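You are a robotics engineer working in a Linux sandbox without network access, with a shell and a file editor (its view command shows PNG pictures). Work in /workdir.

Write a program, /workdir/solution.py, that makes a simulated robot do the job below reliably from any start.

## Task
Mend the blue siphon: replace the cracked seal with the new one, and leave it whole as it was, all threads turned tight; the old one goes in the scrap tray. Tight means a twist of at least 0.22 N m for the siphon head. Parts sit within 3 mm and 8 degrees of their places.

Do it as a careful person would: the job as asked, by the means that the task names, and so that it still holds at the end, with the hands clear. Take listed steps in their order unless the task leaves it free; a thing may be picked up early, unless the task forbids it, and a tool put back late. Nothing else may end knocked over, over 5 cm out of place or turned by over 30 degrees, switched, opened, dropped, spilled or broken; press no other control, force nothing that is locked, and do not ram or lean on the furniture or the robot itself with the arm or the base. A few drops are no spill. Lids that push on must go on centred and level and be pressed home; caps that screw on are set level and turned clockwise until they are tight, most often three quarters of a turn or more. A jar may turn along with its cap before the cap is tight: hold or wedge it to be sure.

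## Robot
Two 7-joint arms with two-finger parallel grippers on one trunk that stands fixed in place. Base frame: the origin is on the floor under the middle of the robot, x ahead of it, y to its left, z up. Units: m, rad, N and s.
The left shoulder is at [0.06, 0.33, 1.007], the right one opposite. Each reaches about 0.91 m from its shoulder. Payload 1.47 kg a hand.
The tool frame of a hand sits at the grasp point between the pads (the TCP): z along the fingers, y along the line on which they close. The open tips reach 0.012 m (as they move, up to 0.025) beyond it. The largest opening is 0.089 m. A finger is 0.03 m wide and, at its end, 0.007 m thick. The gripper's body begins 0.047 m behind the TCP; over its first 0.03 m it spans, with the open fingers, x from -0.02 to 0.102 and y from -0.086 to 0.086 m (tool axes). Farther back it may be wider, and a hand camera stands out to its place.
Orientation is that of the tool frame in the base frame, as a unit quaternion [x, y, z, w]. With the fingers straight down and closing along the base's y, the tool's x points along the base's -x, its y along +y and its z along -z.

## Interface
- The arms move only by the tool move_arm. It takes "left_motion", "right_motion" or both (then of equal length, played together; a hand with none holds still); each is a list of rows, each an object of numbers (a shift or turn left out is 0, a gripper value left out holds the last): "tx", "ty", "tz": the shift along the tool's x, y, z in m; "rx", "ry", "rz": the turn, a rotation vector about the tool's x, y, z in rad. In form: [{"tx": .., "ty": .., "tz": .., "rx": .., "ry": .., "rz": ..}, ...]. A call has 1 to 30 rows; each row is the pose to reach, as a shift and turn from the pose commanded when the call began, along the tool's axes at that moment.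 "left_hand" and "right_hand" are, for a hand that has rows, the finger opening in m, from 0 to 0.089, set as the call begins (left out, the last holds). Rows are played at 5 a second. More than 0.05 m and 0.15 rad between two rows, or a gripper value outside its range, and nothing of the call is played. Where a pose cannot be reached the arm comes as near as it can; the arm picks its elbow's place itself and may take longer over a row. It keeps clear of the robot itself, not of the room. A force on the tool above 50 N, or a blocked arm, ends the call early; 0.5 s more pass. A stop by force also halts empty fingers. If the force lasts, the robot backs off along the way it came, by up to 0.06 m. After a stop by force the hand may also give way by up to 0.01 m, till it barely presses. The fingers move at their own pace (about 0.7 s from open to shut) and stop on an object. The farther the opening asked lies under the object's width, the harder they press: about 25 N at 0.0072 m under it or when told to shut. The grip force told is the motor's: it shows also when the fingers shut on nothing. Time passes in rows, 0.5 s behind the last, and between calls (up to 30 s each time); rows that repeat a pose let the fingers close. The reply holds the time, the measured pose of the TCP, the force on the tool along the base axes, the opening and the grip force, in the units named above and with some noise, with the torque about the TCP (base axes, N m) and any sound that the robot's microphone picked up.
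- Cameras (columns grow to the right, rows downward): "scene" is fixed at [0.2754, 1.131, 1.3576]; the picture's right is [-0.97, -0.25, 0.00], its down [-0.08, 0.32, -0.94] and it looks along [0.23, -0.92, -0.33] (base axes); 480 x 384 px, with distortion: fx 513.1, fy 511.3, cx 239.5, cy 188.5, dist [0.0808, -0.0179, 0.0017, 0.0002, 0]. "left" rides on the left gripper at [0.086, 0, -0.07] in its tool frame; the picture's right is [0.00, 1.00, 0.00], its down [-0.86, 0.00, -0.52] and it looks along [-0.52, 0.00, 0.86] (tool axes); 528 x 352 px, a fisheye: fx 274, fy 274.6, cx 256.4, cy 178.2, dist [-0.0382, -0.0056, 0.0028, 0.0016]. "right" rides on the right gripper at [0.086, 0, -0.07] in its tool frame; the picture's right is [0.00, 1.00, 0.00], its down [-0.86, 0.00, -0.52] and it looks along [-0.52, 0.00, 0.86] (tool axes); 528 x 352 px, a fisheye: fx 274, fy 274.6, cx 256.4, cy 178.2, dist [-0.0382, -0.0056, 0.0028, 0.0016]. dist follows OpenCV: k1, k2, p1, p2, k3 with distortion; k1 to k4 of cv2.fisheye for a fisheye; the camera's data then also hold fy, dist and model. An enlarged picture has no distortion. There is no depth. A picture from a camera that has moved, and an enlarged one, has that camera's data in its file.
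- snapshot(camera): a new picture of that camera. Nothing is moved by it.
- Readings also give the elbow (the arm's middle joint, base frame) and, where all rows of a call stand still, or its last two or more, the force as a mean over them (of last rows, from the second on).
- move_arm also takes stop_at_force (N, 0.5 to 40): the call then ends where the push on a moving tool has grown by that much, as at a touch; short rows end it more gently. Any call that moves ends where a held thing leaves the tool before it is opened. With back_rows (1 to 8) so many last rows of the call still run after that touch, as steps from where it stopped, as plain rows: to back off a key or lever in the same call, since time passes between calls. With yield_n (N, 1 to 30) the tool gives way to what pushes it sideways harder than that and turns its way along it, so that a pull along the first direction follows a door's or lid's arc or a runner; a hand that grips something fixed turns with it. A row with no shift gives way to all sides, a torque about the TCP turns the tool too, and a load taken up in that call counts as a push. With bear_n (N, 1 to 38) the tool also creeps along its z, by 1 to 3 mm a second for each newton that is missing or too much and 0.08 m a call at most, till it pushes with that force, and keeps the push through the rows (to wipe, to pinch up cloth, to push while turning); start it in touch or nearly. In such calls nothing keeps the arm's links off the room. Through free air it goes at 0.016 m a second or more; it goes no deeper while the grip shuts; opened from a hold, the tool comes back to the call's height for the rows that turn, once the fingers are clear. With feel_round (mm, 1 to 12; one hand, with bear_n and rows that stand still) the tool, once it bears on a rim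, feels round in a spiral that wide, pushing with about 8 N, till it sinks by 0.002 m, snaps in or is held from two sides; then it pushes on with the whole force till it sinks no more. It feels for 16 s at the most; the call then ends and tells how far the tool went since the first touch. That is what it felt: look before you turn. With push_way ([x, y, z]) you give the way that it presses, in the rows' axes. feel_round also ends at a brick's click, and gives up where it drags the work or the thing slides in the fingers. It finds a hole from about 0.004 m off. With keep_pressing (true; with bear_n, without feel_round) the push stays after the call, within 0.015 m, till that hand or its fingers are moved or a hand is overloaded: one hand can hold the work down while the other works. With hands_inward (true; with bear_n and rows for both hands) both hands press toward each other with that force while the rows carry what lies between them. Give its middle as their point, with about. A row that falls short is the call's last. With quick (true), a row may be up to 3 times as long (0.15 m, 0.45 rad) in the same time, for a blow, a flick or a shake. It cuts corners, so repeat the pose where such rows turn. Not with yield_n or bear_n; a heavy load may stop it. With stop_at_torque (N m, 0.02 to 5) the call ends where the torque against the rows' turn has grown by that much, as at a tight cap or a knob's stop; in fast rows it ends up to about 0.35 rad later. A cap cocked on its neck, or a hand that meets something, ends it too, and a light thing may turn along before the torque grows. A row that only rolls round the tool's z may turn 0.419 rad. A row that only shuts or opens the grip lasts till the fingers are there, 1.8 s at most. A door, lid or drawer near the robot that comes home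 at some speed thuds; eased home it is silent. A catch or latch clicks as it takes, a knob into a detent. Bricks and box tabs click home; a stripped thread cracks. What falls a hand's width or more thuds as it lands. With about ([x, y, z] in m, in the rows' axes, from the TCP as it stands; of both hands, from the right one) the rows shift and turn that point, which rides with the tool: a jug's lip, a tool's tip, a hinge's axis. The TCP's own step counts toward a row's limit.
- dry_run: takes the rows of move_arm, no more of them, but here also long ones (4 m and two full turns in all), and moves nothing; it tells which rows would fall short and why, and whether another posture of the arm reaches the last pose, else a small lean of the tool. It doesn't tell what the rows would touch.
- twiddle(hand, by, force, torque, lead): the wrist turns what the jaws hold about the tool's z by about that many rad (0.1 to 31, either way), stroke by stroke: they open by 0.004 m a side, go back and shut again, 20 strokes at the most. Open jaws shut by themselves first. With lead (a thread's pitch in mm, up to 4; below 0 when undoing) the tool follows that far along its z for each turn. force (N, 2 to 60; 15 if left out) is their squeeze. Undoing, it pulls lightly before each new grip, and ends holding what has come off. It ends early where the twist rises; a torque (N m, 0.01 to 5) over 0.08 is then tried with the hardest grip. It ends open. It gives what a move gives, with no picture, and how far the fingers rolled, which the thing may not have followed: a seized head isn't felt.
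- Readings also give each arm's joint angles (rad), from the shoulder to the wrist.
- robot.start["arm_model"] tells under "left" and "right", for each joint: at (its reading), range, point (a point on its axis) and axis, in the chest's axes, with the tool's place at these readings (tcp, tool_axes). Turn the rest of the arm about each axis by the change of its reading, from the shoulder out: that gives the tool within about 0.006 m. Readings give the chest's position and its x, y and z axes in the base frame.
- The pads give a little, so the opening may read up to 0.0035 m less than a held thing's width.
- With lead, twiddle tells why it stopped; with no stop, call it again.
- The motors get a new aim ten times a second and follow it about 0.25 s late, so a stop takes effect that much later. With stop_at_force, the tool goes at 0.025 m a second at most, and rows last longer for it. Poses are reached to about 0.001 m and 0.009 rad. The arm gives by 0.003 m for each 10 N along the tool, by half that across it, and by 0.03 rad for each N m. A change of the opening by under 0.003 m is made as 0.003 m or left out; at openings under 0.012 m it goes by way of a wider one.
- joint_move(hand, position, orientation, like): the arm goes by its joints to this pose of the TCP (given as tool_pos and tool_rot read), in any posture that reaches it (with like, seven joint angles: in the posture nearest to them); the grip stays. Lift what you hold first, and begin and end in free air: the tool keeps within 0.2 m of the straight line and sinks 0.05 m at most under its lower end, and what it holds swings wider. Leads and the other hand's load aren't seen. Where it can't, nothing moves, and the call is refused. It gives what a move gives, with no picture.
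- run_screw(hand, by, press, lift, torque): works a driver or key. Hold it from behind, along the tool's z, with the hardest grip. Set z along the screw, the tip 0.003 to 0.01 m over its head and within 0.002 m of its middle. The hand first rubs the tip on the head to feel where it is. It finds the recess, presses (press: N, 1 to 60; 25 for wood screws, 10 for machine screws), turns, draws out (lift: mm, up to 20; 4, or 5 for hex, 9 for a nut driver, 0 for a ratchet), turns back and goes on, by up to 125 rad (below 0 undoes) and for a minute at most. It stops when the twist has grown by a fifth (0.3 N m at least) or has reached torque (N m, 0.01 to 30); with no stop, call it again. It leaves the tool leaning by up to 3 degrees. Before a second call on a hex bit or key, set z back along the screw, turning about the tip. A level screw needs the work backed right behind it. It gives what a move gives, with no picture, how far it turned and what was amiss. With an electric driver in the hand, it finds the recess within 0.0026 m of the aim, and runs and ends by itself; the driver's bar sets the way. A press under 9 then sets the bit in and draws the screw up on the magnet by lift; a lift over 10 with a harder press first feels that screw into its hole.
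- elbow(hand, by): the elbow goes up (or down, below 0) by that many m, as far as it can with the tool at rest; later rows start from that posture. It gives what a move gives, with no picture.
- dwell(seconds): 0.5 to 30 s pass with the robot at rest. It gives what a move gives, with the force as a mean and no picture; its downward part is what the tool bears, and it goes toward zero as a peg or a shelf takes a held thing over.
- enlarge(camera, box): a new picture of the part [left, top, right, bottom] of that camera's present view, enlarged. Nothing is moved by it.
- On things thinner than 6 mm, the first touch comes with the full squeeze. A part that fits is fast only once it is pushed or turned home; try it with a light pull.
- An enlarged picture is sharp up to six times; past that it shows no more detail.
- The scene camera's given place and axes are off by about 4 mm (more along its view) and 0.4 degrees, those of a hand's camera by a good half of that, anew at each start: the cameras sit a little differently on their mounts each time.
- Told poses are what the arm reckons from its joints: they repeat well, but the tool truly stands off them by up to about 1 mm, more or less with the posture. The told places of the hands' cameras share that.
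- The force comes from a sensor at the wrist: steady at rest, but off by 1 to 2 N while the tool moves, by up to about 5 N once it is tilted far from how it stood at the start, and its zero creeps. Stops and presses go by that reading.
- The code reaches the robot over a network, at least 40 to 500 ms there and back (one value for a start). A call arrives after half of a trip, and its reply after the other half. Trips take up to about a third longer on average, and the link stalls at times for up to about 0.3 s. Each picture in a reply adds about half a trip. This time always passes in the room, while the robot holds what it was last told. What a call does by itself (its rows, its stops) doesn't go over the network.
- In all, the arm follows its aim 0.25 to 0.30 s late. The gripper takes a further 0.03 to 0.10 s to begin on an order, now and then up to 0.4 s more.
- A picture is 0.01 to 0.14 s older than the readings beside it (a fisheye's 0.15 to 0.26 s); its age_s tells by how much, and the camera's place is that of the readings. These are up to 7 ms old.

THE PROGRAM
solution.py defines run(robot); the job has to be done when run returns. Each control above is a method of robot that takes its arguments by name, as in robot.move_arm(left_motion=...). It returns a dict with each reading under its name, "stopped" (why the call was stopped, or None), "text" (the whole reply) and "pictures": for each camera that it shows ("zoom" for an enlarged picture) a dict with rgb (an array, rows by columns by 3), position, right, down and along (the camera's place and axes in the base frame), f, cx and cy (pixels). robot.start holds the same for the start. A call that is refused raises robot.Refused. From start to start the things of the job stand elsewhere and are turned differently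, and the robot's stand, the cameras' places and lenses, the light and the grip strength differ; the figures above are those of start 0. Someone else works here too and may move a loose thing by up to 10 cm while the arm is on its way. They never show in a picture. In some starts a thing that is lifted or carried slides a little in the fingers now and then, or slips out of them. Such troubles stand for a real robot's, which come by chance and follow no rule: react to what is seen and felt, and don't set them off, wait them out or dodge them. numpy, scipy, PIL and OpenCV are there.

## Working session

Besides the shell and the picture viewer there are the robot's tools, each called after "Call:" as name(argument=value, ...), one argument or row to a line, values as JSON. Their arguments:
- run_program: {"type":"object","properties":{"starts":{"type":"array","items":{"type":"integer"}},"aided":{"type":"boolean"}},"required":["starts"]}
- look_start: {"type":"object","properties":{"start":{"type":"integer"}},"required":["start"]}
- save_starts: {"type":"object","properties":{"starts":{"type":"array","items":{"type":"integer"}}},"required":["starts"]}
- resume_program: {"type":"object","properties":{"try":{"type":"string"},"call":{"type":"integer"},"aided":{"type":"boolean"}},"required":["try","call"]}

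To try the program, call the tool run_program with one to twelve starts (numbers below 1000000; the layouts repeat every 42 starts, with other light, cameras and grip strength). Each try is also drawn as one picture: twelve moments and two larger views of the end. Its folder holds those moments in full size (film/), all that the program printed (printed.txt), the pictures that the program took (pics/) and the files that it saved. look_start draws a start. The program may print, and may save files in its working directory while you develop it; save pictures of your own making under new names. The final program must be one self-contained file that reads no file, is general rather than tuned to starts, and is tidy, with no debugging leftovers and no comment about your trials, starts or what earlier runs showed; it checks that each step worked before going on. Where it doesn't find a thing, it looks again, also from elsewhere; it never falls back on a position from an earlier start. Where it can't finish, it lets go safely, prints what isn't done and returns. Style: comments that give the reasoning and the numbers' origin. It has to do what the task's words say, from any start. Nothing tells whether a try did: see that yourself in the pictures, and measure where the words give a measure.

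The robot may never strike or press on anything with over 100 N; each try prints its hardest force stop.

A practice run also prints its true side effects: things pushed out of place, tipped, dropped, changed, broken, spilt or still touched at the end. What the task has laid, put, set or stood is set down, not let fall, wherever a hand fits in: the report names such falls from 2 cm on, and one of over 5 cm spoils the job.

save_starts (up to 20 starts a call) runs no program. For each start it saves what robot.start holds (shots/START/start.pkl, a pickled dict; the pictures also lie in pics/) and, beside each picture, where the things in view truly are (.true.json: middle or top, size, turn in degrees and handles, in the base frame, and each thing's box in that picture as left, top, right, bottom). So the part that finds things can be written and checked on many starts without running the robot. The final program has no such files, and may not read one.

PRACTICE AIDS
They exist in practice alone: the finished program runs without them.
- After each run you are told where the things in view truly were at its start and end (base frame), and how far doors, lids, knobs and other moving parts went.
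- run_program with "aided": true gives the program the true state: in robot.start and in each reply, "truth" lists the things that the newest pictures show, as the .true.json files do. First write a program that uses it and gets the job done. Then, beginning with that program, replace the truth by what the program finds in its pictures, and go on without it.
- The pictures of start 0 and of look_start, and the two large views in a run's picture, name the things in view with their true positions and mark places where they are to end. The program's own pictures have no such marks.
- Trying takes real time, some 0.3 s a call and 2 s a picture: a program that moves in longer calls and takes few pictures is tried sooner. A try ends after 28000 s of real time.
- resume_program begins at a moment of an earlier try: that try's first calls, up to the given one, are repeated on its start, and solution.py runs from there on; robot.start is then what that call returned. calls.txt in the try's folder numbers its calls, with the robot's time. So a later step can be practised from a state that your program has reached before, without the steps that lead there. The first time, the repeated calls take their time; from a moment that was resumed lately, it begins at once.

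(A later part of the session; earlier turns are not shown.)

```bash
cd /workdir && sed -n 470,930p src/p5_job.py
```

```text
            # It may have been moved while the hand was on its way. If it doesn't show here, but is measured at
            # the same place again, then it was glare that hid it.
            if again or self.still_there(arm, part):
                break
        if not self.close_on(arm, part, pose, PINCH):
            return False
        self.lift(arm, part)
        return True

    def still_there(self, arm, part):
        lie = self.lies[part]
        view = arm.close_up(middle(part, lie), part.radius + 0.03)
        score, seen = match(view, shape_of(part, lie), [lie], 0.015)[0]
        return score > 0.4 and apart(seen.foot, lie.foot) < 0.006

    def lift(self, arm, part):
        """Draw the gripped part straight up, slowly for as long as it is inside another."""
        arm.hold(part, self.lies.pop(part))
        if part in self.stack:
            self.stack.remove(part)
        start = arm.pose
        arm.go(raised(start, 0.012), step=0.003, free=False)
        arm.go(raised(start, HOVER + 0.005), step=0.01)

    def recover(self):
        """After a slip: get the hands clear, and find out where and how the part has come to lie."""
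        arm = next(arm for arm in self.arms if arm.load)
        part, xy = arm.load, middle(arm.load, arm.carried())[:2]
        arm.load = None
        arm.go(arm.within_reach(raised(arm.pose, 0.05)), step=0.01)
        arm.fingers(part.gape)
        floor = {"table": TABLE}.get(self.support(at(xy, TABLE)), LINER)
        if apart(xy, self.flask) < 0.03:
            floor = part.seat + (LOOSE if part is HEAD else 0.0)
        self.lies[part] = resting(part, xy, floor)
        self.let_flask_go()
        try:
            self.check(arm, part)
        except Unfinished:          # the other hand sees the table's other end, and all of it from another side
            self.park(arm)
            self.check(self.other(arm), part)

    # Setting down ----------------------------------------------------------------------------------------

    @staticmethod
    def set_pose(arm, xy, floor, yaw, tilt):
        """The pose that has the load's band over xy and its lowest corner on the floor."""
        axes = tool_axes(yaw, tilt)
        lie = Lie(axes @ arm.grip.foot, axes @ arm.grip.axes)
        return Pose(at(xy[:2] - middle(arm.load, lie)[:2], floor - floor_of(arm.load, lie)), yaw, tilt)

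    def lower(self, arm, pose):
        """Lower the load until it touches. Returns how far above the pose that was; NaN if it never did."""
        # The head's foot has to pass over the valve, which stands 0.036 above it.
        self.travel(arm, raised(pose, HOVER + (0.025 if arm.load is HEAD else 0.0)))
        stopped = (arm.go(raised(pose, 0.025), step=0.005, stop_at_force=4)
                   or arm.go(raised(pose, 0.011), step=0.003, stop_at_force=4)
                   or arm.go(raised(pose, -0.011), step=0.001, free=False, stop_at_force=3))
        return np.nan if stopped in (None, FELL_SHORT) else arm.pos[2] - pose.pos[2]

    def insert(self, arm, yaw, tilt):
        """Bring the loaded seal or valve home. Where that fails, draw it back and return False.

        The fits have about a millimetre of play, and camera and arm are off by as much. Feeling round in touch
        would rock the flask along. So the part is lifted and tried again, each time where the opening most
        likely is, given where that was seen and where the part has been stopped so far.
        """
        part, opening = arm.load, self.lies[self.stack[-1]].foot[:2]
        pose = self.set_pose(arm, opening, part.seat, yaw, tilt)
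        short = self.lower(arm, pose)
        offsets = square((0, 0), 0.004, 0.0001)
        chance = np.exp(-np.linalg.norm(offsets, axis=-1) / 0.0008)
        for _ in range(24):
            missed = arm.carried().foot[:2] - opening
            if not part.is_on_edge(short):
                break
            chance *= 1 - 0.95 * np.exp(-(np.linalg.norm(offsets - missed, axis=-1) / 0.001)**4)
            # The blur stands for the 0.0004 by which the arm strays from its aim.
            aim = pose._replace(pos=pose.pos + at(peak(cv2.GaussianBlur(chance, (0, 0), 4), offsets)[0], 0.0))
            arm.go(raised(aim, short + 0.003))
            arm.go(raised(aim, -0.006), step=0.001, free=False, stop_at_force=3)
            short = arm.pos[2] - pose.pos[2]
        if part.is_home(short):
            return True
        arm.go(raised(arm.pose, HOVER), step=0.005)
        return False

    def let_go(self, arm, floor):
        part, lie = arm.load, arm.carried()
        arm.load = None
        self.lies[part] = resting(part, middle(part, lie), floor, yaw_of(lie.axes))
        # A seal springs back by 0.003; this opening frees it and still fits into the tray.
        arm.fingers(part.gape if part is HEAD else arm.width + 0.014)
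        # The fingers draw back along themselves: after righting the head, they stand under lever and spout.
        way = -(HOVER + (0.02 if part is HEAD else 0.0)) * arm.axes[:, 2]
        arm.go(arm.within_reach(arm.pose._replace(pos=arm.pose.pos + way)), step=0.01)

    def next_grip_cost(self, part, xy, axes):
        """What it will cost to go on with a part that is let go over xy with these axes."""
        if axes[2, 2] < np.cos(20 * DEG):
            # It will lie again, and has to be taken by a hand that is tilted as far as it goes toward its foot.
            toward = bearing(axes[:, 2])
            lie = resting(part, xy, TABLE, toward, 90 * DEG, 90 * DEG)
            stances = [stance for arm in self.arms for stance in
                       self.stances(arm, part, lie, -25 * DEG, arm.yaws_like(lie.foot, toward + np.pi, 2 * np.pi))]
        elif part is HEAD:
            stances = self.head_stances(resting(part, xy, TABLE, yaw_of(axes)))
        else:
            return 0.0
        return min([10.0] + [cost for cost, pose in stances])

    def set_down_place(self, arm, tilt):
        """The place on the table and the hand's yaw that suit setting the load down now and taking it later."""
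        part, least, place = arm.load, np.inf, None
        for base, xy in self.free_spots(arm, part):
            if base > least:
                break
            yaws = None
            if tilt > 30 * DEG:
                # Slantwise, since fingers in line with the forearm flip the wrist over; and the wrist, which is
                # then low and 0.2 behind the fingers, stays away from the flask.
                slants = np.mean(arm.yaw_range(at(xy, TABLE))) + np.array([-90, -75, -60, 60, 75, 90]) * DEG
                yaws = [yaw for yaw in slants if apart(xy + 0.2 * heading(yaw), self.flask) > 0.15]
            for cost, pose in self.stances(arm, part, resting(part, xy, TABLE), tilt, yaws):
                if base + cost < least:
                    cost += self.next_grip_cost(part, xy, tool_axes(pose.yaw, tilt) @ arm.grip.axes)
                if base + cost < least:
                    least, place = base + cost, (xy, pose.yaw)
        if place is None:
            raise Unfinished(f"there is no free spot on the table for the {part.name}")
        return place

    def set_aside(self, arm):
        """Stand the load on the table, as nearly upright as the hand can turn it."""
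        tilt = table_tilt(arm.grip.axes[:, 2])
        for _ in range(3):
            xy, yaw = self.set_down_place(arm, tilt)
            if np.isfinite(self.lower(arm, self.set_pose(arm, xy, TABLE, yaw, tilt))):
                return self.let_go(arm, TABLE)
            self.bare &= np.linalg.norm(FIELD - xy, axis=-1) > 0.03        # there is no table under it
            arm.go(raised(arm.pose, HOVER), step=0.01)
        raise Unfinished(f"the {arm.load.name} could not be set down")

    def put_in_tray(self, arm):
        tilt = arm.pose.tilt
        xy = self.find(arm, TRAY).foot
        stances = self.stances(arm, arm.load, resting(arm.load, xy, LINER), tilt)
        if stances and np.isfinite(self.lower(arm, self.set_pose(arm, xy, LINER, stances[0][1].yaw, tilt))):
            self.let_go(arm, LINER)
            self.find(arm, TRAY)        # it may have been moved while the hand was on its way
        else:
            self.set_aside(arm)

    def seating_yaw(self, arm, tilt):
        """The hand's yaw at which to bring its load home in the flask; None if it has no room or reach there."""
        seat, stances = resting(arm.load, self.flask, arm.load.seat), []
        if arm.load is NEW_SEAL:
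            # The flask stands square to its head's first turn, and the seal came square to its dish.
            first = self.first_yaw + SNAG / 2 - yaw_of(tool_axes(0.0, tilt) @ arm.grip.axes)
            stances = self.stances(arm, arm.load, seat, tilt, arm.yaws_like(seat.foot, first, SNAG))
        stances = stances or self.stances(arm, arm.load, seat, tilt)
        return stances[0][1].yaw if stances else None

    def put_in_flask(self, arm):
        part, tilt = arm.load, righting_tilt(arm.grip.axes[:, 2])
        yaw = self.seating_yaw(arm, tilt)
        if yaw is not None:
            self.find_flask(arm, yaw)
            yaw = self.seating_yaw(arm, tilt)
        if yaw is not None and self.is_next(part) and self.insert(arm, yaw, tilt):
            self.let_go(arm, part.seat)
        else:
            self.set_aside(arm)

    def is_next(self, part):
        """Whether the flask holds just what belongs under this part."""
        return self.stack + [part] == MENDED[:len(self.stack) + 1]

    def rests_on(self, part):
        return self.support(middle(part, self.lies[part]))

    def check(self, arm, part, yaw=None):
        """Look at a loose part. True if it turns out to be home in the flask."""
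        lie = self.find(arm, part, yaw)
        # Upright and within its play of the opening's middle, a seal or valve can only be in that opening.
        if (part is not HEAD and self.is_next(part) and lie.upright and self.rests_on(part) == "flask"
                and apart(lie.foot, self.lies[self.stack[-1]].foot) < 0.003):
            self.stack.append(part)
        return part in self.stack

    def move(self, part, goal):
        """One try at bringing a loose part to its goal: "table", "tray" or "flask"."""
        # Only what stands upright is gripped truly enough to go into the flask.
        if goal == "flask" and not self.lies[part].upright:
            goal = "table"
        options = self.choose_hand(part, goal)
        if not options:         # then it is set aside first, where there is more room
            goal, options = "table", self.choose_hand(part, "table")
        if not options:
            raise Unfinished(f"neither hand has the reach and the room to move the {part.name}")
        arm, pose = options[0]
        if self.take(arm, part, pose):
            {"table": self.set_aside, "tray": self.put_in_tray, "flask": self.put_in_flask}[goal](arm)
            self.check(arm, part)

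    # Holding the flask -----------------------------------------------------------------------------------

    def neck_pose(self, yaw, back=0.0):
        # 0.003 short of the axis, the camera under the hand stays 0.005 off the flask's body.
        return Pose(at(self.flask - (0.003 + back) * heading(yaw), NECK_GRIP), yaw, -90 * DEG)

    def holding_yaw(self):
        """The bearing along which the holder reaches for the neck: from its own side, clear of the rest."""
        holder = self.holder
        straight = bearing(at(self.flask, 0) - holder.shoulder)
        columns, options = self.columns("flask", "table", "others", *self.stack), []
        for swing in np.arange(30, 91, 5) * DEG:
            yaw = holder.wound(at(self.flask, 0), straight - holder.sign * swing)
            way = [self.neck_pose(yaw, back) for back in np.arange(0, 0.13, 0.02)]
            gap = clearance(way, hand_balls(0.075), columns, self.board).min()
            if gap > 0 and holder.slack(way[0]) > 0.01:
                options.append((100 * max(0.015 - gap, 0) + 100 * max(0.05 - holder.slack(way[0]), 0)
                                + abs(swing - 55 * DEG) + 3 * max(abs(wrap(yaw)) - 75 * DEG, 0), yaw))
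        if not options:
            raise Unfinished("there is no way to the flask's neck for the holding hand")
        return min(options)[1]

    def hold_flask(self, look_yaw=None):
        """The holder grips the neck; the turner's camera guides it and then measures the held flask."""
        holder = self.holder
        self.park(holder)
        self.find_flask(self.turner, look_yaw)
        for _ in range(3):
            yaw, before = self.holding_yaw(), self.flask
            self.holding = True
            stopped = (holder.go(raised(self.neck_pose(yaw, 0.2), 0.08), opening=0.075)
                       or holder.go(self.neck_pose(yaw, 0.09)))
            self.find_flask(self.turner, look_yaw)
            if not (stopped or apart(before, self.flask) > 0.02 or holder.go(self.neck_pose(yaw, 0.07))
                    or holder.go(self.neck_pose(yaw), step=0.005, stop_at_force=5)):
                holder.fingers(NECK_WIDTH - CLAMP)
                if abs(holder.width - NECK_WIDTH) < 0.005:
                    self.find_flask(self.turner, look_yaw)
                    return
            self.let_flask_go()
            self.find_flask(self.turner, look_yaw)
        raise Unfinished("the flask's neck could not be gripped")

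    def let_flask_go(self):
        if not self.holding:
            return
        holder, start = self.holder, self.holder.pose
        self.holding = False
        holder.fingers(0.075)
        back = at(-heading(start.yaw), 0.0)
        holder.go(start._replace(pos=start.pos + 0.09 * back), step=0.02)
        holder.go(raised(start._replace(pos=start.pos + 0.2 * back), 0.08))
        holder.go(self.rest_pose(holder))

    # The thread ------------------------------------------------------------------------------------------

    def turn_head(self, turn):
        """Note that the head has turned, anticlockwise above 0, and followed its thread."""
        lie = self.lies[HEAD]
        self.undone += turn
        self.lies[HEAD] = resting(HEAD, lie.foot, HEAD.seat + LOOSE * np.clip(self.undone / THREAD, 0, 1),
                                  yaw_of(lie.axes) + turn)

    def grip_head(self, which):
        """Grip the head on the flask, at the lowest (0) or the highest (-1) yaw that suits."""
        turner = self.turner
        for _ in range(3):
            lie = self.lies[HEAD]
            pose = grip_pose(HEAD, lie, turner.yaws_like(lie.foot, yaw_of(lie.axes), np.pi, 12 * DEG)[which], 0.0)
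            turner.go(raised(pose, 0.06)._replace(yaw=turner.pose.yaw))
            turner.go(raised(pose, 0.06))
            if self.close_on(turner, HEAD, pose, CLAMP):
                return
            self.find_flask(turner)
        raise Unfinished("the head could not be gripped")

    def stroke(self, turn, **options):
        """Turn the gripped head, following the thread. Returns why the stroke stopped early, or None."""
        turner, start = self.turner, self.turner.pose
        rise = LOOSE * (np.clip((self.undone + turn) / THREAD, 0, 1) - np.clip(self.undone / THREAD, 0, 1))
        stopped = turner.go(Pose(start.pos + rise * UP, start.yaw + turn, 0.0), free=False, **options)
        self.turn_head(turner.pose.yaw - start.yaw)
        return stopped

    def leave_head(self):
        self.turner.fingers(HEAD.gape)
        self.turner.go(raised(self.turner.pose, 0.06), step=0.02)

    def watch_head(self):
        """See by the lever how far the head has really turned: while it is tight, it may slip in the fingers."""
        lie = self.lies[HEAD]
        view = self.turner.close_up(lie.place(HEAD.top * UP), 0.07)
        lies = [resting(HEAD, lie.foot, lie.foot[2], yaw_of(lie.axes) + slip * DEG) for slip in range(-90, 91, 10)]
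        share, seen = settle(view, HEAD.face, match(view, HEAD.face, lies, 0.005)[0][1], SLIDE, SPIN)
        if share > 0.3:
            self.turn_head(wrap(yaw_of(seen.axes) - yaw_of(lie.axes)))

    def take_head_off(self):
        turner = self.turner
        self.park(self.holder)
        turner.fingers(HEAD.gape)
        self.hold_flask()
        if self.first_yaw is None:
            self.first_yaw = yaw_of(self.lies[HEAD].axes)
        high = turner.yaw_range(at(self.flask, 0), 12 * DEG)[1]
        for _ in range(14):         # a stroke is half a turn or more, so this is twice the thread
            self.grip_head(0)
            self.stroke(min(high - turner.pose.yaw, max(THREAD + 45 * DEG - self.undone, 60 * DEG)))
            if self.undone > THREAD + 20 * DEG:
                # A light pull shows whether the thread has let go.
                seated = turner.pose
                if not turner.go(raised(seated, 0.005), step=0.001, free=False, stop_at_force=4):
                    turner.go(seated, step=0.002, free=False, stop_at_force=4)
                    break
                turner.go(seated, free=False)
            self.leave_head()
            self.watch_head()
        else:
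            raise Unfinished("the head doesn't come off")
        self.let_flask_go()
        turner.fingers(HEAD.width - PINCH)
        self.lift(turner, HEAD)
        self.set_aside(turner)
        self.find(turner, HEAD)

    def head_stances(self, lie):
        """Pairs of cost and pose with which the turner can take the standing head and set it on the thread."""
        turner = self.turner
        # The thread takes the head at any yaw and is tight THREAD later: so this yaw ends as the first one was.
        turn = self.first_yaw + THREAD - yaw_of(lie.axes)
        low, high = turner.yaw_range(at(self.flask, 0), 12 * DEG)
        return [(cost + 3 * abs(np.sin(pose.yaw - yaw_of(lie.axes))), pose)
                for cost, pose in self.stances(turner, HEAD, lie, 0.0, self.grip_yaws(turner, HEAD, lie))
                if low + 15 * DEG < turner.wound(at(self.flask, 0), pose.yaw + turn) < high - 5 * DEG]

    def set_head_on(self):
        """Fetch the head and set it on the thread's start. True with it there, still gripped, and the flask held."""
        turner, lie = self.turner, self.lies[HEAD]
        stances = self.head_stances(lie)
        if not (lie.upright and stances):
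            self.move(HEAD, "table")
            return False
        if not self.take(turner, HEAD, min(stances, key=lambda stance: stance[0])[1]):
            return False
        yaw = turner.wound(at(self.flask, 0), turner.pose.yaw + self.first_yaw + THREAD - yaw_of(turner.carried().axes))
        self.hold_flask(yaw)
        if self.is_next(HEAD):
            pose = self.set_pose(turner, self.flask, HEAD.seat + LOOSE, yaw, 0.0)
            short = self.lower(turner, pose)
            # The collar has a third of a millimetre of play. Metal slides on metal, and the flask is held.
            for _ in range(3):
                if not HEAD.is_on_edge(short):
                    break
                turner.press(8, feel_round=4)
                short = turner.pos[2] - pose.pos[2]
            if HEAD.is_home(short):
                lie = turner.carried()
                self.shift_flask(lie.foot[:2] - self.flask)
                self.lies[HEAD] = resting(HEAD, self.flask, HEAD.seat + LOOSE, yaw_of(lie.axes))
                self.stack.append(HEAD)
                self.undone, turner.load = THREAD, None
                turner.fingers(HEAD.width - CLAMP)
                return True
            turner.go(raised(turner.pose, HOVER + 0.02), step=0.005)
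        self.let_flask_go()
        self.set_aside(turner)
        self.find(turner, HEAD)
        return False

    def screw_head_down(self):
        """Turn the gripped head until the wrist reads TIGHT. True if that was at the thread's end."""
        turner, twist = self.turner, 0.0
        low, first = turner.yaw_range(at(self.flask, 0), 12 * DEG)[0], turner.pose.yaw
        # The thread takes only while the head bears on it, and if it takes late, the spout ends turned.
        turner.press(5, -12 * DEG)
        self.turn_head(turner.pose.yaw - first)
        for _ in range(40):
            if turner.pose.yaw < low + 3 * DEG:
                self.leave_head()
                self.grip_head(-1)
            # The thread runs freely up to its last 28 degrees. From there on, no step is longer than would
            # take the twist 0.05 N m past TIGHT, so that neither the head nor the flask slips in the fingers.
            turn = max(self.undone - 35 * DEG, (TIGHT + 0.05 - twist) / STIFFNESS)
            stopped = self.stroke(-min(turn, turner.pose.yaw - low), stop_at_torque=1.5 * TIGHT - turner.twist)
            twist = 1.5 * TIGHT if "torque" in (stopped or "") else max(twist, turner.twist)
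            if twist > TIGHT or self.undone < -2 * np.pi:       # a thread that took late ends up to a turn later
                break
        self.leave_head()
        self.let_flask_go()
        return twist > TIGHT and self.undone < 60 * DEG

    # The whole -------------------------------------------------------------------------------------------

    def step(self):
        """Do what comes next, going by where the parts were last seen. So a step that failed is done again."""
        askew = [part for part in (HEAD, VALVE, NEW_SEAL) if part not in self.stack and self.rests_on(part) == "flask"]
        if HEAD in self.stack:
            self.take_head_off()
        elif askew:
            self.move(askew[0], "table")
        elif OLD_SEAL in self.stack and VALVE in self.stack:
            self.move(VALVE, "table")
        elif self.rests_on(OLD_SEAL) != "tray":
            self.move(OLD_SEAL, "tray")
        elif NEW_SEAL not in self.stack:
            self.move(NEW_SEAL, "flask")
        elif VALVE not in self.stack:
            self.move(VALVE, "flask")
        elif self.set_head_on():
            self.tight = self.screw_head_down()

    def mend(self):
        self.survey()
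        self.turner, self.holder = sorted(self.arms, key=lambda arm: apart(arm.shoulder, self.flask))
        for _ in range(30):         # six steps where nothing goes wrong
            try:
                self.step()
            except Dropped:
                self.recover()
            if self.tight:
                for arm in self.arms:
                    self.park(arm)
                return
        raise Unfinished("the same step keeps failing")

    def give_up(self):
        """Set down what is in the hands, let the flask go and draw back, each as far as that still works."""
        troubles = Unfinished, Dropped, self.robot.Refused
        with suppress(*troubles):
            self.let_flask_go()
        for arm in self.arms:
            with suppress(*troubles):
                if arm.load:
                    self.set_aside(arm)
                arm.fingers(HEAD.gape)
                if self.lies:
                    self.park(arm)

    def undone_steps(self):
        steps = {"the cracked seal into the scrap tray": OLD_SEAL in self.lies and self.rests_on(OLD_SEAL) == "tray",
                 "the new seal into the flask": NEW_SEAL in self.stack,
                 "the valve into the new seal": NEW_SEAL in self.stack and VALVE in self.stack,
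                 "the head back on, tight": self.tight}
        return [step for step, done in steps.items() if not done]


def run(robot):
    job = Job(robot)
    try:
        job.mend()
    except (Unfinished, Dropped, robot.Refused) as trouble:
        print(f"Stopped: {trouble}.")
        job.give_up()
    left = job.undone_steps()
    print("Not done: " + "; ".join(left) + "." if left else "The siphon is mended.")
```

Call:
run_program(
  starts=[176,177,178,179,180,181,182,183,184,185,186,187],
  aided=false,
)

```text
start 176: the program ran to its end; ended at 588 s after 329 calls; force stops 0; side effects: none; picture: runs/075_start176/film.png
truly, at the start (base frame, m): siphon flask middle [0.562, 0.044, 0.829], turned -99.0 degrees; new seal middle [0.625, -0.095, 0.753], turned -107.0 degrees; siphon head middle [0.562, 0.043, 0.938], turned -99.0 degrees; scrap top [0.716, 0.032, 0.744], turned -80.0 degrees
truly, at the end (base frame, m): siphon flask middle [0.564, 0.042, 0.829], turned -95.0 degrees; new seal middle [0.564, 0.042, 0.92], turned -112.0 degrees; brass valve middle [0.565, 0.042, 0.936], turned -133.0 degrees; siphon head middle [0.564, 0.042, 0.938], turned -102.0 degrees; cracked seal middle [0.717, 0.033, 0.753], turned -130.0 degrees; scrap top [0.716, 0.032, 0.744], turned -80.0 degrees
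The siphon is mended.

start 177: the program ran to its end; ended at 1011 s after 564 calls; force stops 0; side effects: none; picture: runs/075_start177/film.png
truly, at the start (base frame, m): siphon flask middle [0.396, 0.012, 0.829], turned -113.0 degrees; new seal middle [0.399, -0.162, 0.753], turned -123.0 degrees; siphon head middle [0.396, 0.012, 0.938], turned -113.0 degrees; scrap top [0.554, -0.023, 0.744], turned -67.0 degrees; spares dish middle [0.399, -0.162, 0.746], turned -123.0 degrees; grate bar middle [0.384, -0.38, 0.757], turned 0.0 degrees; grate bar middle [0.42, -0.38, 0.757], turned 0.0 degrees; grate bar middle [0.456, -0.38, 0.757], turned 0.0 degrees
truly, at the end (base frame, m): siphon flask middle [0.396, 0.012, 0.829], turned -113.0 degrees; new seal middle [0.396, 0.011, 0.92], turned -131.0 degrees; brass valve middle [0.396, 0.012, 0.936], turned -115.0 degrees; siphon head middle [0.396, 0.011, 0.938], turned -127.0 degrees; cracked seal middle [0.554, -0.023, 0.753], turned -114.0 degrees; scrap top [0.554, -0.023, 0.744], turned -67.0 degrees; grate bar middle [0.384, -0.38, 0.757], turned 0.0 degrees; grate bar middle [0.42, -0.38, 0.757], turned 0.0 degrees; grate bar middle [0.456, -0.38, 0.757], turned 0.0 degrees; firebrick middle [0.378, -0.533, 0.751], turned 0.0 degrees; grate bar middle [0.492, -0.38, 0.757], turned 0.0 degrees; grate bar middle [0.528, -0.38, 0.757], turned 0.0 degrees
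The siphon is mended.

start 178: the program ran to its end; ended at 658 s after 332 calls; force stops 0; side effects: none; picture: runs/075_start178/film.png
truly, at the start (base frame, m): siphon flask middle [0.447, 0.154, 0.829], turned -60.0 degrees; new seal middle [0.533, -0.114, 0.753], turned -68.0 degrees; siphon head middle [0.447, 0.154, 0.938], turned -60.0 degrees; scrap top [0.59, 0.155, 0.744], turned -90.0 degrees; spares dish middle [0.533, -0.114, 0.746], turned -68.0 degrees; grate bar middle [0.384, -0.28, 0.757], turned 0.0 degrees; grate bar middle [0.42, -0.28, 0.757], turned 0.0 degrees; grate bar middle [0.456, -0.28, 0.757], turned 0.0 degrees; grate bar middle [0.492, -0.28, 0.757], turned 0.0 degrees; grate bar middle [0.528, -0.28, 0.757], turned 0.0 degrees; bar rest middle [0.51, -0.28, 0.746], turned -90.0 degrees
truly, at the end (base frame, m): siphon flask middle [0.447, 0.153, 0.829], turned -58.0 degrees; new seal middle [0.446, 0.153, 0.92], turned -74.0 degrees; brass valve middle [0.446, 0.153, 0.936], turned -168.0 degrees; siphon head middle [0.447, 0.153, 0.938], turned -59.0 degrees; cracked seal middle [0.59, 0.155, 0.753], turned -53.0 degrees; scrap top [0.59, 0.155, 0.744], turned -90.0 degrees; firebrick middle [0.378, -0.433, 0.751], turned 0.0 degrees; grate bar middle [0.384, -0.28, 0.757], turned 0.0 degrees; firebrick middle [0.378, -0.519, 0.751], turned 0.0 degrees; grate bar middle [0.42, -0.28, 0.757], turned 0.0 degrees; grate bar middle [0.456, -0.28, 0.757], turned 0.0 degrees; grate bar middle [0.492, -0.28, 0.757], turned 0.0 degrees
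The siphon is mended.

start 179: the program ran to its end; ended at 607 s after 331 calls; force stops 0; side effects: none; picture: runs/075_start179/film.png
truly, at the start (base frame, m): siphon flask middle [0.597, 0.042, 0.829], turned -58.0 degrees; new seal middle [0.734, -0.078, 0.753], turned -121.0 degrees; siphon head middle [0.597, 0.042, 0.938], turned -58.0 degrees; scrap top [0.74, 0.155, 0.744], turned -90.0 degrees; grate bar middle [0.534, -0.28, 0.757], turned 0.0 degrees; grate bar middle [0.57, -0.28, 0.757], turned 0.0 degrees; grate bar middle [0.606, -0.28, 0.757], turned 0.0 degrees
truly, at the end (base frame, m): siphon flask middle [0.6, 0.042, 0.829], turned -60.0 degrees; new seal middle [0.6, 0.041, 0.92], turned -67.0 degrees; brass valve middle [0.601, 0.041, 0.936], turned 103.0 degrees; siphon head middle [0.6, 0.041, 0.938], turned -58.0 degrees; cracked seal middle [0.74, 0.154, 0.753], turned -54.0 degrees; scrap top [0.74, 0.155, 0.744], turned -90.0 degrees
The siphon is mended.

start 180: the program ran to its end; ended at 555 s after 317 calls; force stops 0; side effects: none; picture: runs/075_start180/film.png
truly, at the start (base frame, m): siphon flask middle [0.456, -0.127, 0.829], turned -110.0 degrees; new seal middle [0.53, -0.263, 0.753], turned -75.0 degrees; siphon head middle [0.456, -0.127, 0.938], turned -110.0 degrees; scrap top [0.615, -0.06, 0.744], turned 36.0 degrees
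truly, at the end (base frame, m): siphon flask middle [0.456, -0.127, 0.829], turned -108.0 degrees; new seal middle [0.456, -0.126, 0.92], turned -63.0 degrees; brass valve middle [0.456, -0.126, 0.936], turned -108.0 degrees; siphon head middle [0.455, -0.127, 0.938], turned -110.0 degrees; cracked seal middle [0.615, -0.059, 0.753], turned -109.0 degrees; scrap top [0.615, -0.06, 0.744], turned 36.0 degrees; grate bar middle [0.434, -0.43, 0.757], turned 0.0 degrees; grate bar middle [0.47, -0.43, 0.757], turned 0.0 degrees; grate bar middle [0.506, -0.43, 0.757], turned 0.0 degrees
The siphon is mended.

start 181: the program ran to its end; ended at 584 s after 327 calls; force stops 0; side effects: none; picture: runs/075_start181/film.png
truly, at the start (base frame, m): siphon flask middle [0.501, 0.158, 0.829], turned -84.0 degrees; new seal middle [0.49, -0.067, 0.753], turned -88.0 degrees; siphon head middle [0.501, 0.157, 0.938], turned -84.0 degrees; scrap top [0.64, 0.155, 0.744], turned -90.0 degrees; spares dish middle [0.49, -0.067, 0.746], turned -88.0 degrees
truly, at the end (base frame, m): siphon flask middle [0.502, 0.158, 0.829], turned -84.0 degrees; new seal middle [0.502, 0.158, 0.92], turned -106.0 degrees; brass valve middle [0.503, 0.158, 0.936], turned -119.0 degrees; siphon head middle [0.502, 0.158, 0.938], turned -84.0 degrees; cracked seal middle [0.64, 0.154, 0.753], turned -82.0 degrees; scrap top [0.64, 0.155, 0.744], turned -90.0 degrees; firebrick middle [0.428, -0.433, 0.751], turned 0.0 degrees; grate bar middle [0.434, -0.28, 0.757], turned 0.0 degrees; firebrick middle [0.428, -0.519, 0.751], turned 0.0 degrees; grate bar middle [0.47, -0.28, 0.757], turned 0.0 degrees
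The siphon is mended.

start 182: the program ran to its end; ended at 839 s after 421 calls; force stops 0; side effects: none; picture: runs/075_start182/film.png
truly, at the start (base frame, m): siphon flask middle [0.55, 0.139, 0.829], turned -70.0 degrees; new seal middle [0.509, -0.058, 0.753], turned -72.0 degrees; siphon head middle [0.55, 0.138, 0.938], turned -70.0 degrees; scrap top [0.686, 0.103, 0.744], turned -106.0 degrees
truly, at the end (base frame, m): siphon flask middle [0.55, 0.139, 0.829], turned -69.0 degrees; new seal middle [0.55, 0.139, 0.92], turned -78.0 degrees; brass valve middle [0.55, 0.14, 0.936], turned -146.0 degrees; siphon head middle [0.55, 0.139, 0.938], turned -70.0 degrees; cracked seal middle [0.686, 0.103, 0.753], turned -88.0 degrees; scrap top [0.686, 0.103, 0.744], turned -106.0 degrees; firebrick middle [0.478, -0.383, 0.751], turned 0.0 degrees; firebrick middle [0.478, -0.469, 0.751], turned 0.0 degrees
The siphon is mended.

start 183: the program ran to its end; ended at 702 s after 356 calls; force stops 0; side effects: none; picture: runs/075_start183/film.png
truly, at the start (base frame, m): siphon flask middle [0.382, -0.073, 0.829], turned -93.0 degrees; new seal middle [0.377, -0.184, 0.753], turned -86.0 degrees; siphon head middle [0.382, -0.073, 0.938], turned -93.0 degrees; scrap top [0.532, -0.065, 0.744], turned 28.0 degrees; spares dish middle [0.377, -0.184, 0.746], turned -86.0 degrees
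truly, at the end (base frame, m): siphon flask middle [0.384, -0.072, 0.829], turned -91.0 degrees; new seal middle [0.385, -0.072, 0.92], turned -71.0 degrees; brass valve middle [0.385, -0.072, 0.936], turned -89.0 degrees; siphon head middle [0.384, -0.073, 0.938], turned -96.0 degrees; cracked seal middle [0.533, -0.064, 0.753], turned -90.0 degrees; scrap top [0.532, -0.065, 0.744], turned 28.0 degrees; grate bar middle [0.384, -0.38, 0.757], turned 0.0 degrees; grate bar middle [0.42, -0.38, 0.757], turned 0.0 degrees; grate bar middle [0.456, -0.38, 0.757], turned 0.0 degrees; firebrick middle [0.378, -0.533, 0.751], turned 0.0 degrees; grate bar middle [0.492, -0.38, 0.757], turned 0.0 degrees; grate bar middle [0.528, -0.38, 0.757], turned 0.0 degrees
The siphon is mended.

start 184: the program ran to its end; ended at 786 s after 373 calls; force stops 0; side effects: none; picture: runs/075_start184/film.png
truly, at the start (base frame, m): siphon flask middle [0.42, 0.042, 0.829], turned -61.0 degrees; new seal middle [0.553, -0.085, 0.753], turned -91.0 degrees; siphon head middle [0.42, 0.042, 0.938], turned -61.0 degrees; scrap top [0.575, 0.052, 0.744], turned -72.0 degrees
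truly, at the end (base frame, m): siphon flask middle [0.419, 0.043, 0.829], turned -59.0 degrees; new seal middle [0.419, 0.043, 0.92], turned -105.0 degrees; brass valve middle [0.419, 0.044, 0.936], turned 21.0 degrees; siphon head middle [0.42, 0.043, 0.938], turned -62.0 degrees; cracked seal middle [0.575, 0.052, 0.753], turned -58.0 degrees; scrap top [0.575, 0.052, 0.744], turned -72.0 degrees; firebrick middle [0.378, -0.433, 0.751], turned 0.0 degrees; grate bar middle [0.384, -0.28, 0.757], turned 0.0 degrees; firebrick middle [0.378, -0.519, 0.751], turned 0.0 degrees; grate bar middle [0.42, -0.28, 0.757], turned 0.0 degrees; grate bar middle [0.456, -0.28, 0.757], turned 0.0 degrees; grate bar middle [0.492, -0.28, 0.757], turned 0.0 degrees
The siphon is mended.

start 185: the program ran to its end; ended at 614 s after 339 calls; force stops 0; side effects: none; picture: runs/075_start185/film.png
truly, at the start (base frame, m): siphon flask middle [0.614, 0.008, 0.829], turned -68.0 degrees; new seal middle [0.735, -0.049, 0.753], turned -90.0 degrees; siphon head middle [0.614, 0.007, 0.938], turned -68.0 degrees; scrap top [0.74, 0.105, 0.744], turned -90.0 degrees
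truly, at the end (base frame, m): siphon flask middle [0.614, 0.007, 0.829], turned -68.0 degrees; new seal middle [0.614, 0.007, 0.92], turned -54.0 degrees; brass valve middle [0.614, 0.007, 0.936], turned -69.0 degrees; siphon head middle [0.614, 0.007, 0.938], turned -82.0 degrees; cracked seal middle [0.741, 0.106, 0.753], turned -56.0 degrees; scrap top [0.74, 0.105, 0.744], turned -90.0 degrees
The siphon is mended.

start 186: the program ran to its end; ended at 640 s after 321 calls; force stops 0; side effects: none; picture: runs/075_start186/film.png
truly, at the start (base frame, m): siphon flask middle [0.675, -0.065, 0.829], turned -88.0 degrees; new seal middle [0.636, -0.255, 0.753], turned -79.0 degrees; siphon head middle [0.675, -0.066, 0.938], turned -88.0 degrees; scrap top [0.499, -0.114, 0.744], turned 128.0 degrees; scrap tray middle [0.499, -0.114, 0.754], turned 128.0 degrees
truly, at the end (base frame, m): siphon flask middle [0.675, -0.064, 0.829], turned -82.0 degrees; new seal middle [0.675, -0.064, 0.92], turned -74.0 degrees; brass valve middle [0.675, -0.064, 0.936], turned -14.0 degrees; siphon head middle [0.675, -0.065, 0.938], turned -87.0 degrees; cracked seal middle [0.498, -0.114, 0.753], turned -79.0 degrees; scrap top [0.499, -0.114, 0.744], turned 128.0 degrees; grate bar middle [0.434, -0.43, 0.757], turned 0.0 degrees; grate bar middle [0.47, -0.43, 0.757], turned 0.0 degrees; grate bar middle [0.506, -0.43, 0.757], turned 0.0 degrees
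The siphon is mended.

start 187: the program ran to its end; ended at 592 s after 318 calls; force stops 0; side effects: none; picture: runs/075_start187/film.png
truly, at the start (base frame, m): siphon flask middle [0.482, 0.099, 0.829], turned -67.0 degrees; new seal middle [0.583, -0.153, 0.753], turned -90.0 degrees; siphon head middle [0.482, 0.098, 0.938], turned -67.0 degrees; scrap top [0.629, -0.014, 0.744], turned -28.0 degrees; grate bar middle [0.434, -0.33, 0.757], turned 0.0 degrees; grate bar middle [0.47, -0.33, 0.757], turned 0.0 degrees; grate bar middle [0.506, -0.33, 0.757], turned 0.0 degrees; spares dish middle [0.583, -0.153, 0.746], turned -90.0 degrees; grate bar middle [0.542, -0.33, 0.757], turned 0.0 degrees
truly, at the end (base frame, m): siphon flask middle [0.481, 0.099, 0.829], turned -64.0 degrees; new seal middle [0.481, 0.099, 0.92], turned -81.0 degrees; brass valve middle [0.481, 0.099, 0.936], turned -64.0 degrees; siphon head middle [0.482, 0.098, 0.938], turned -65.0 degrees; cracked seal middle [0.629, -0.014, 0.753], turned -68.0 degrees; scrap top [0.629, -0.014, 0.744], turned -28.0 degrees; grate bar middle [0.434, -0.33, 0.757], turned 0.0 degrees; firebrick middle [0.428, -0.483, 0.751], turned 0.0 degrees; grate bar middle [0.47, -0.33, 0.757], turned 0.0 degrees; grate bar middle [0.506, -0.33, 0.757], turned 0.0 degrees; firebrick middle [0.428, -0.569, 0.751], turned 0.0 degrees
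The siphon is mended.
```

```bash
cd /workdir && cat runs/075_start177/log.txt | cut -c1-220; echo; cat runs/075_start185/log.txt | cut -c1-220
```

```text
6 look l head yaw 0 [394.3  12.7 940.3] y -112.5 lean 0 q [0.76] dguess [ 2.3 -3.3  2.3]
10 look l head yaw 180 [396.6  11.5 939.8] y -112.3 lean 0 q [0.61] dguess [ 1.7 -1.1  1.8]
14 look l head yaw 0 [394.5  12.9 940.6] y -112.7 lean 0 q [0.77] dguess [-0.4  0.2  2.6]
14 calibrate left head   -> [array([-1.1, -0.7,  2.2]), None]
17 look l head yaw 0 [395.6  12.2 938.3] y -112.7 lean 0 q [0.76] dguess [ 0.7 -0.5  0.3]
22 look l head yaw 0 [395.7  12.1 938.2] y -112.6 lean 0 q [0.77] dguess [ 0.1 -0.1  0.2]
28 look l head yaw 0 [395.6  12.  938.5] y -112.5 lean 0 q [0.73] dguess [-0.2 -0.1  0.5]
37 leave_head -> 237
49 leave_head -> 417
61 leave_head -> 597
73 leave_head -> 777
85 leave_head -> 957
106   ! left stopped in row 7 (left hand): the held thing left the tool; the commanded pose is now the measured one [('heard', 'thud')]
111 look l head NONE None
114 look l head NONE None
117 scan left head    -> [array([ 370.9, -164.6,  744. ]), array([ 394.7, -156.8,  744. ])]
120 look l head yaw 285 [ 355.1 -165.3  774.4] y 158.9 lean 104 q [0.27] dguess [-6.5 32.  38.8]
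123 look l head yaw 195 [ 353.2 -165.4  769.5] y 163.6 lean 103 q [0.29] dguess [-8.5 32.  33.7]
126 look l head yaw 275 [ 354.5 -164.9  771.7] y 169.9 lean 103 q [0.29] dguess [2.  0.9 4.1]
126 recover -> None
126 choose_hand valve table -> ('left', 277, 0)
130 look l valve yaw 277 [395.8  11.6 936.5] y -0.0 lean 0 q [0.81] dguess [ 0.  -0.4  1. ]
138 take left valve  -> True
143 lower left  -> -0.00
148 look l valve yaw 264 [ 523.2 -156.5  751.9] y -2.8 lean 0 q [0.95] dguess [-0.9 -0.3 -0.6]
148 move valve table -> None
148 choose_hand cracked seal tray -> ('left', 267, 0)
152 look l cracked seal yaw 267 [395.3  11.1 919.2] y -0.0 lean 0 q [0.83] dguess [-0.5 -0.3 -0.8]
160 take left cracked seal  -> True
164 look l scrap tray yaw 267 [553.5 -22.7 754. ] y 23.3 lean 0 q [0.73] dguess [-2.5 -2.7  0. ]
169 lower left  -> -0.30
174 look l scrap tray yaw 265 [553.8 -22.8 754. ] y 23.4 lean 0 q [0.75] dguess [ 0.3 -0.1  0. ]
177 look l cracked seal yaw 265 [553.2 -22.5 753.2] y -1.8 lean 0 q [0.97] dguess [-0.8  0.5  0.2]
177 move cracked seal tray -> None
177 choose_hand new seal flask -> ('left', 34, 32)
182 look l new seal yaw 34 [ 394.3 -168.2  751.4] y -32.2 lean 0 q [0.67] dguess [-1.7 -4.2 -1.6]
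188 take left new seal  -> False
188 move new seal flask -> None
188 choose_hand new seal flask -> ('left', 4, 32)
192 look l new seal yaw 4 [ 380.  -166.3  753.5] y -32.2 lean 0 q [0.69] dguess [-13.9   2.1   0.5]
197 look l new seal yaw 4 [ 380.  -166.1  753.7] y -32.2 lean 0 q [0.72] dguess [-0.1  0.2  0.7]
205 take left new seal  -> False
205 move new seal flask -> None
205 choose_hand new seal flask -> ('right', -203, -4)
210 untwist left [-2.5  0.9  2.7  2.1 -0.4  1.8  2.4] -> [-0.3 -0.7  0.   2.2  0.   1.7  1.9] [-0.5  0.3 -0.7]
216 look r new seal yaw -283 [ 372.3 -162.7  759.8] y -32.2 lean 0 q [0.78] dguess [-7.9  3.4  6.8]
222 look r new seal yaw -53 [ 370.9 -156.4  760.4] y -32.2 lean 0 q [0.78] dguess [-1.4  4.5  7.4]
228 look r new seal yaw -253 [ 374.1 -162.9  760.5] y -32.2 lean 0 q [0.82] dguess [ 1.8 -2.   7.5]
228 calibrate right new seal   -> [array([-1.1, -0.7,  2.2]), array([-3.7, -0.1,  7.5])]
233 look r new seal yaw -253 [ 373.2 -159.4  753. ] y -32.2 lean 0 q [0.83] dguess [ 0.9  1.5 -0. ]
240 take right new seal  -> False
240 move new seal flask -> None
240 choose_hand new seal flask -> ('left', 23, 32)
247 look l new seal yaw 23 [ 372.8 -158.9  752.7] y -32.2 lean 0 q [0.74] dguess [-0.5  0.5 -0.3]
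254 take left new seal  -> False
254 move new seal flask -> None
254 choose_hand new seal flask -> ('right', -181, 0)
261 look r new seal yaw -241 [ 370.1 -166.9  752.6] y -32.2 lean 0 q [0.86] dguess [-2.6 -8.  -0.4]
265 look r new seal yaw -181 [ 370.4 -167.2  752.9] y -32.2 lean 0 q [0.8] dguess [ 0.2 -0.3 -0.1]
272 take right new seal  -> False
272 move new seal flask -> None
272 choose_hand new seal flask -> ('left', 122, -4)
279 look l new seal yaw 72 [ 371.7 -167.4  753.2] y -32.2 lean 0 q [0.81] dguess [ 1.3 -0.2  0.2]
286 take left new seal  -> False
286 move new seal flask -> None
286 choose_hand new seal flask -> ('right', -312, -4)
292 look r new seal yaw -312 [ 371.6 -166.5  750.3] y -32.2 lean 0 q [0.77] dguess [-0.2  0.9 -2.7]
298 take right new seal  -> False
298 move new seal flask -> None
298 choose_hand new seal flask -> ('left', 92, 32)
305 look l new seal yaw 72 [ 372.7 -166.2  752.5] y -32.2 lean 0 q [0.91] dguess [ 1.5  0.8 -0.5]
312 take left new seal  -> False
312 move new seal flask -> None
312 choose_hand new seal flask -> ('left', 72, 0)
317 look l new seal yaw 72 [ 372.6 -166.4  752.5] y -32.2 lean 0 q [0.89] dguess [-0.1 -0.1 -0.5]
324 take left new seal  -> False
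324 move new seal flask -> None
324 choose_hand new seal flask -> ('right', -22, 32)
332 look r new seal yaw -42 [ 372.6 -169.6  752.4] y -32.2 lean 0 q [0.91] dguess [ 0.  -3.  -0.6]
340 take right new seal  -> False
340 move new seal flask -> None
340 choose_hand new seal flask -> ('right', -153, 0)
344 look r new seal yaw -153 [ 371.1 -166.6  753. ] y -32.2 lean 0 q [0.91] dguess [-1.4  2.8 -0. ]
351 take right new seal  -> False
351 move new seal flask -> None
351 choose_hand new seal flask -> ('left', 122, -4)
358 look l new seal yaw 72 [ 378.  -173.2  753.1] y -32.2 lean 0 q [0.84] dguess [ 6.9 -6.5  0.1]
363 look l new seal yaw 52 [ 378.1 -173.6  753.2] y -32.2 lean 0 q [0.81] dguess [ 0.2 -0.4  0.2]
370 take left new seal  -> False
370 move new seal flask -> None
370 choose_hand new seal flask -> ('left', -18, 24)
375 look l new seal yaw -18 [ 378.7 -174.   753.1] y -32.2 lean 0 q [0.95] dguess [ 0.5 -0.5  0.1]
385 take left new seal  -> True
385 seating_yaw left  -> -23
389 look l flask yaw -23 [395.9  11.8 829. ] y -0.0 lean 0 q [1.0] dguess [0.7 0.5 0. ]
389 seating_yaw left  -> -23
395 lower left  -> -0.40
395   tap -0.40
401 look l new seal yaw -23 [395.8  11.5 920.3] y -37.4 lean 0 q [0.97] dguess [-0.7  0.4  0.3]
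401 move new seal flask -> None
401 choose_hand valve flask -> ('left', 34, 0)
405 look l valve yaw 34 [ 523.5 -155.9  752.2] y -2.8 lean 0 q [0.92] dguess [ 0.3  0.5 -0.3]
413 take left valve  -> True
413 seating_yaw left  -> 37
417 look l new seal yaw 37 [395.7  11.9 919.6] y -37.4 lean 0 q [0.9] dguess [-0.1  0.4 -0.4]
417 seating_yaw left  -> 37
421 lower left  -> 2.20
421   tap 2.20
426 look l valve yaw 36 [395.7  12.5 935.1] y 0.0 lean 0 q [0.93] dguess [-0.   0.8 -0.4]
426 move valve flask -> None
426 choose_hand head table -> ('left', 74, -25)
431 look l head yaw 74 [ 331.9 -185.1  769.6] y -108.0 lean 93 q [0.36] dguess [-25.6 -17.8  -4.2]
436 look l head yaw 74 [ 331.3 -184.2  768.2] y -110.0 lean 94 q [0.31] dguess [0.3 0.5 3.7]
436 take left head  -> False
436 move head table -> None
436 set_head_on -> False
436 choose_hand head table -> ('left', 79, -25)
439 look l head yaw 79 [ 331.6 -184.1  768.6] y -109.0 lean 94 q [0.32] dguess [ 0.3  0.3 -1. ]
447 take left head  -> True
453 lower left  -> 0.40
459 look l head yaw 194 [ 534.6 -181.1  775.2] y 89.5 lean 0 q [0.79] dguess [-5.1 -5.7  0.2]
459 move head table -> None
459 set_head_on -> False
462 look l head yaw 230 [ 534.2 -181.3  775. ] y 89.5 lean 0 q [0.84] dguess [-0.3 -0.1 -0. ]
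470 take left head  -> True
475 look l valve yaw 61 [395.3  12.5 935.2] y 0.0 lean 0 q [0.96] dguess [-0.3  0.1 -0.3]
480 look l valve yaw 61 [395.5  12.5 935.7] y 0.0 lean 0 q [0.97] dguess [0.2 0.1 0.2]
486 look l valve yaw 61 [395.3  12.4 935.9] y 0.0 lean 0 q [0.98] dguess [-0.2 -0.2  0.4]
491 lower left  -> 10.80
491   tap 10.80
492   ! left stopped in row 3 (left hand): it sank and bears again, or is held from two sides; the commanded pose is now the measured one [('the left tool went since the first touch', [0.0013, 0.0, -0.0064])]
492   tap 4.50
493 set_head_on -> True
497 leave_head -> 981
507 leave_head -> 801
517 leave_head -> 621
527 leave_head -> 441
537 leave_head -> 261
547 leave_head -> 81
558 leave_head -> -2
562 screw_head_down -> True
564 calls 564

6 look l head yaw 50 [614.4   6.  940.1] y -67.4 lean 0 q [0.74] dguess [-1.6 -2.   2.1]
10 look l head yaw 220 [614.6   9.1 939.5] y -67.6 lean 0 q [0.8] dguess [-0.1  2.8  1.5]
14 look l head yaw 40 [614.1   6.1 939.8] y -67.3 lean 0 q [0.73] dguess [-0.6 -0.2  1.8]
14 calibrate left head   -> [array([-1.2,  1. ,  1.7]), None]
17 look l head yaw 40 [614.5   7.5 938.1] y -67.4 lean 0 q [0.73] dguess [-0.2  1.3  0.1]
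22 look l head yaw 40 [614.5   7.6 938.8] y -67.3 lean 0 q [0.73] dguess [0.  0.1 0.8]
28 look l head yaw 40 [614.4   7.6 939. ] y -67.3 lean 0 q [0.7] dguess [-0.3 -0.1  1. ]
37 leave_head -> 205
49 leave_head -> 385
61 leave_head -> 565
73 leave_head -> 745
85 leave_head -> 925
110 lower left  -> 0.20
115 look l head yaw 305 [537.4 111.5 774.8] y -53.9 lean 0 q [0.87] dguess [ 1.4 -0.7 -0.2]
115 choose_hand valve table -> ('left', 310, 0)
120 look l valve yaw 260 [614.6   7.1 935.5] y -0.0 lean 0 q [0.68] dguess [ 0.  -0.7  0. ]
128 take left valve  -> True
133 lower left  -> 1.40
138 look l valve yaw 297 [516.9 -92.3 751.8] y -12.6 lean 0 q [1.0] dguess [ 0.5  0.1 -0.7]
138 move valve table -> None
138 choose_hand cracked seal tray -> ('left', 300, -4)
142 look l cracked seal yaw 270 [614.5   6.9 918.4] y -0.0 lean 0 q [0.91] dguess [-0.1 -0.1 -1.6]
150 take left cracked seal  -> True
154 look l scrap tray yaw 200 [741.2 105.  754. ] y 0.2 lean 0 q [0.73] dguess [-6.8  9.   0. ]
157 look l scrap tray yaw 220 [740.6 104.9 754. ] y 0.1 lean 0 q [0.78] dguess [-0.6 -0.1  0. ]
162 lower left  -> -0.20
167 look l scrap tray yaw 222 [740.9 104.9 754. ] y 0.2 lean 0 q [0.78] dguess [ 0.3 -0.   0. ]
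170 look l cracked seal yaw 222 [741.1 105.3 752.3] y 12.1 lean 0 q [0.95] dguess [ 0.4 -0.1 -0.7]
170 move cracked seal tray -> None
170 choose_hand new seal flask -> ('right', -318, -8)
175 look r new seal yaw -218 [735.6 -47.1 753. ] y -2.0 lean 0 q [1.0] dguess [-4.4  8.9 -0. ]
178 look r new seal yaw -98 [735.1 -49.8 753. ] y -2.0 lean 0 q [1.0] dguess [-0.5 -2.7  0. ]
183 look r new seal yaw -208 [735.4 -47.4 753.1] y -2.0 lean 0 q [1.0] dguess [-0.2 -0.2  0.1]
183 calibrate right new seal   -> [array([-1.2,  1. ,  1.7]), array([1.2, 0.8, 0.1])]
188 look r new seal yaw -208 [736.1 -48.4 753.1] y -2.0 lean 0 q [1.0] dguess [ 0.6 -1.3  0.1]
198 take right new seal  -> True
198 seating_yaw right  -> -309
202 look r flask yaw -269 [614.6   8.1 829. ] y -0.0 lean 0 q [1.0] dguess [0.1 0.8 0. ]
202 seating_yaw right  -> -279
207 lower right  -> 9.30
207   tap 9.30
209   tap 2.30
214 look r new seal yaw -259 [614.7   8.  920.2] y 37.7 lean 0 q [0.99] dguess [0.4 0.4 0.2]
214 move new seal flask -> None
214 choose_hand valve flask -> ('right', -262, 0)
219 look r valve yaw -262 [517.2 -91.4 752. ] y -12.6 lean 0 q [1.0] dguess [ 0.4  0.7 -0.5]
227 take right valve  -> True
227 seating_yaw right  -> -259
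231 look r new seal yaw -259 [614.7   7.8 920.1] y 37.7 lean 0 q [0.99] dguess [ 0.  -0.3  0.1]
231 seating_yaw right  -> -259
235 lower right  -> 7.20
235   tap 7.20
237   tap 2.40
242 look r valve yaw -248 [615.2   7.5 935. ] y -8.6 lean 0 q [1.0] dguess [ 0.6  0.5 -0.5]
242 move valve flask -> None
247 look l head yaw 306 [537.6 111.4 774.7] y -53.9 lean 0 q [0.85] dguess [ 0.2 -0.2 -0.3]
255 take left head  -> True
260 look l valve yaw 267 [615.2   6.3 934.8] y -8.6 lean 0 q [1.0] dguess [-0.1 -1.1 -0.7]
265 look l valve yaw 257 [614.9   6.3 935.2] y -8.6 lean 0 q [1.0] dguess [-0.3 -0.1 -0.3]
271 look l valve yaw 257 [614.9   6.3 935.4] y -8.6 lean 0 q [1.0] dguess [-0.  -0.1 -0.1]
276 lower left  -> 0.50
276   tap 0.50
277 set_head_on -> True
282 leave_head -> 769
292 leave_head -> 589
302 leave_head -> 409
312 leave_head -> 229
322 leave_head -> 49
333 leave_head -> -15
337 screw_head_down -> True
339 calls 339
```

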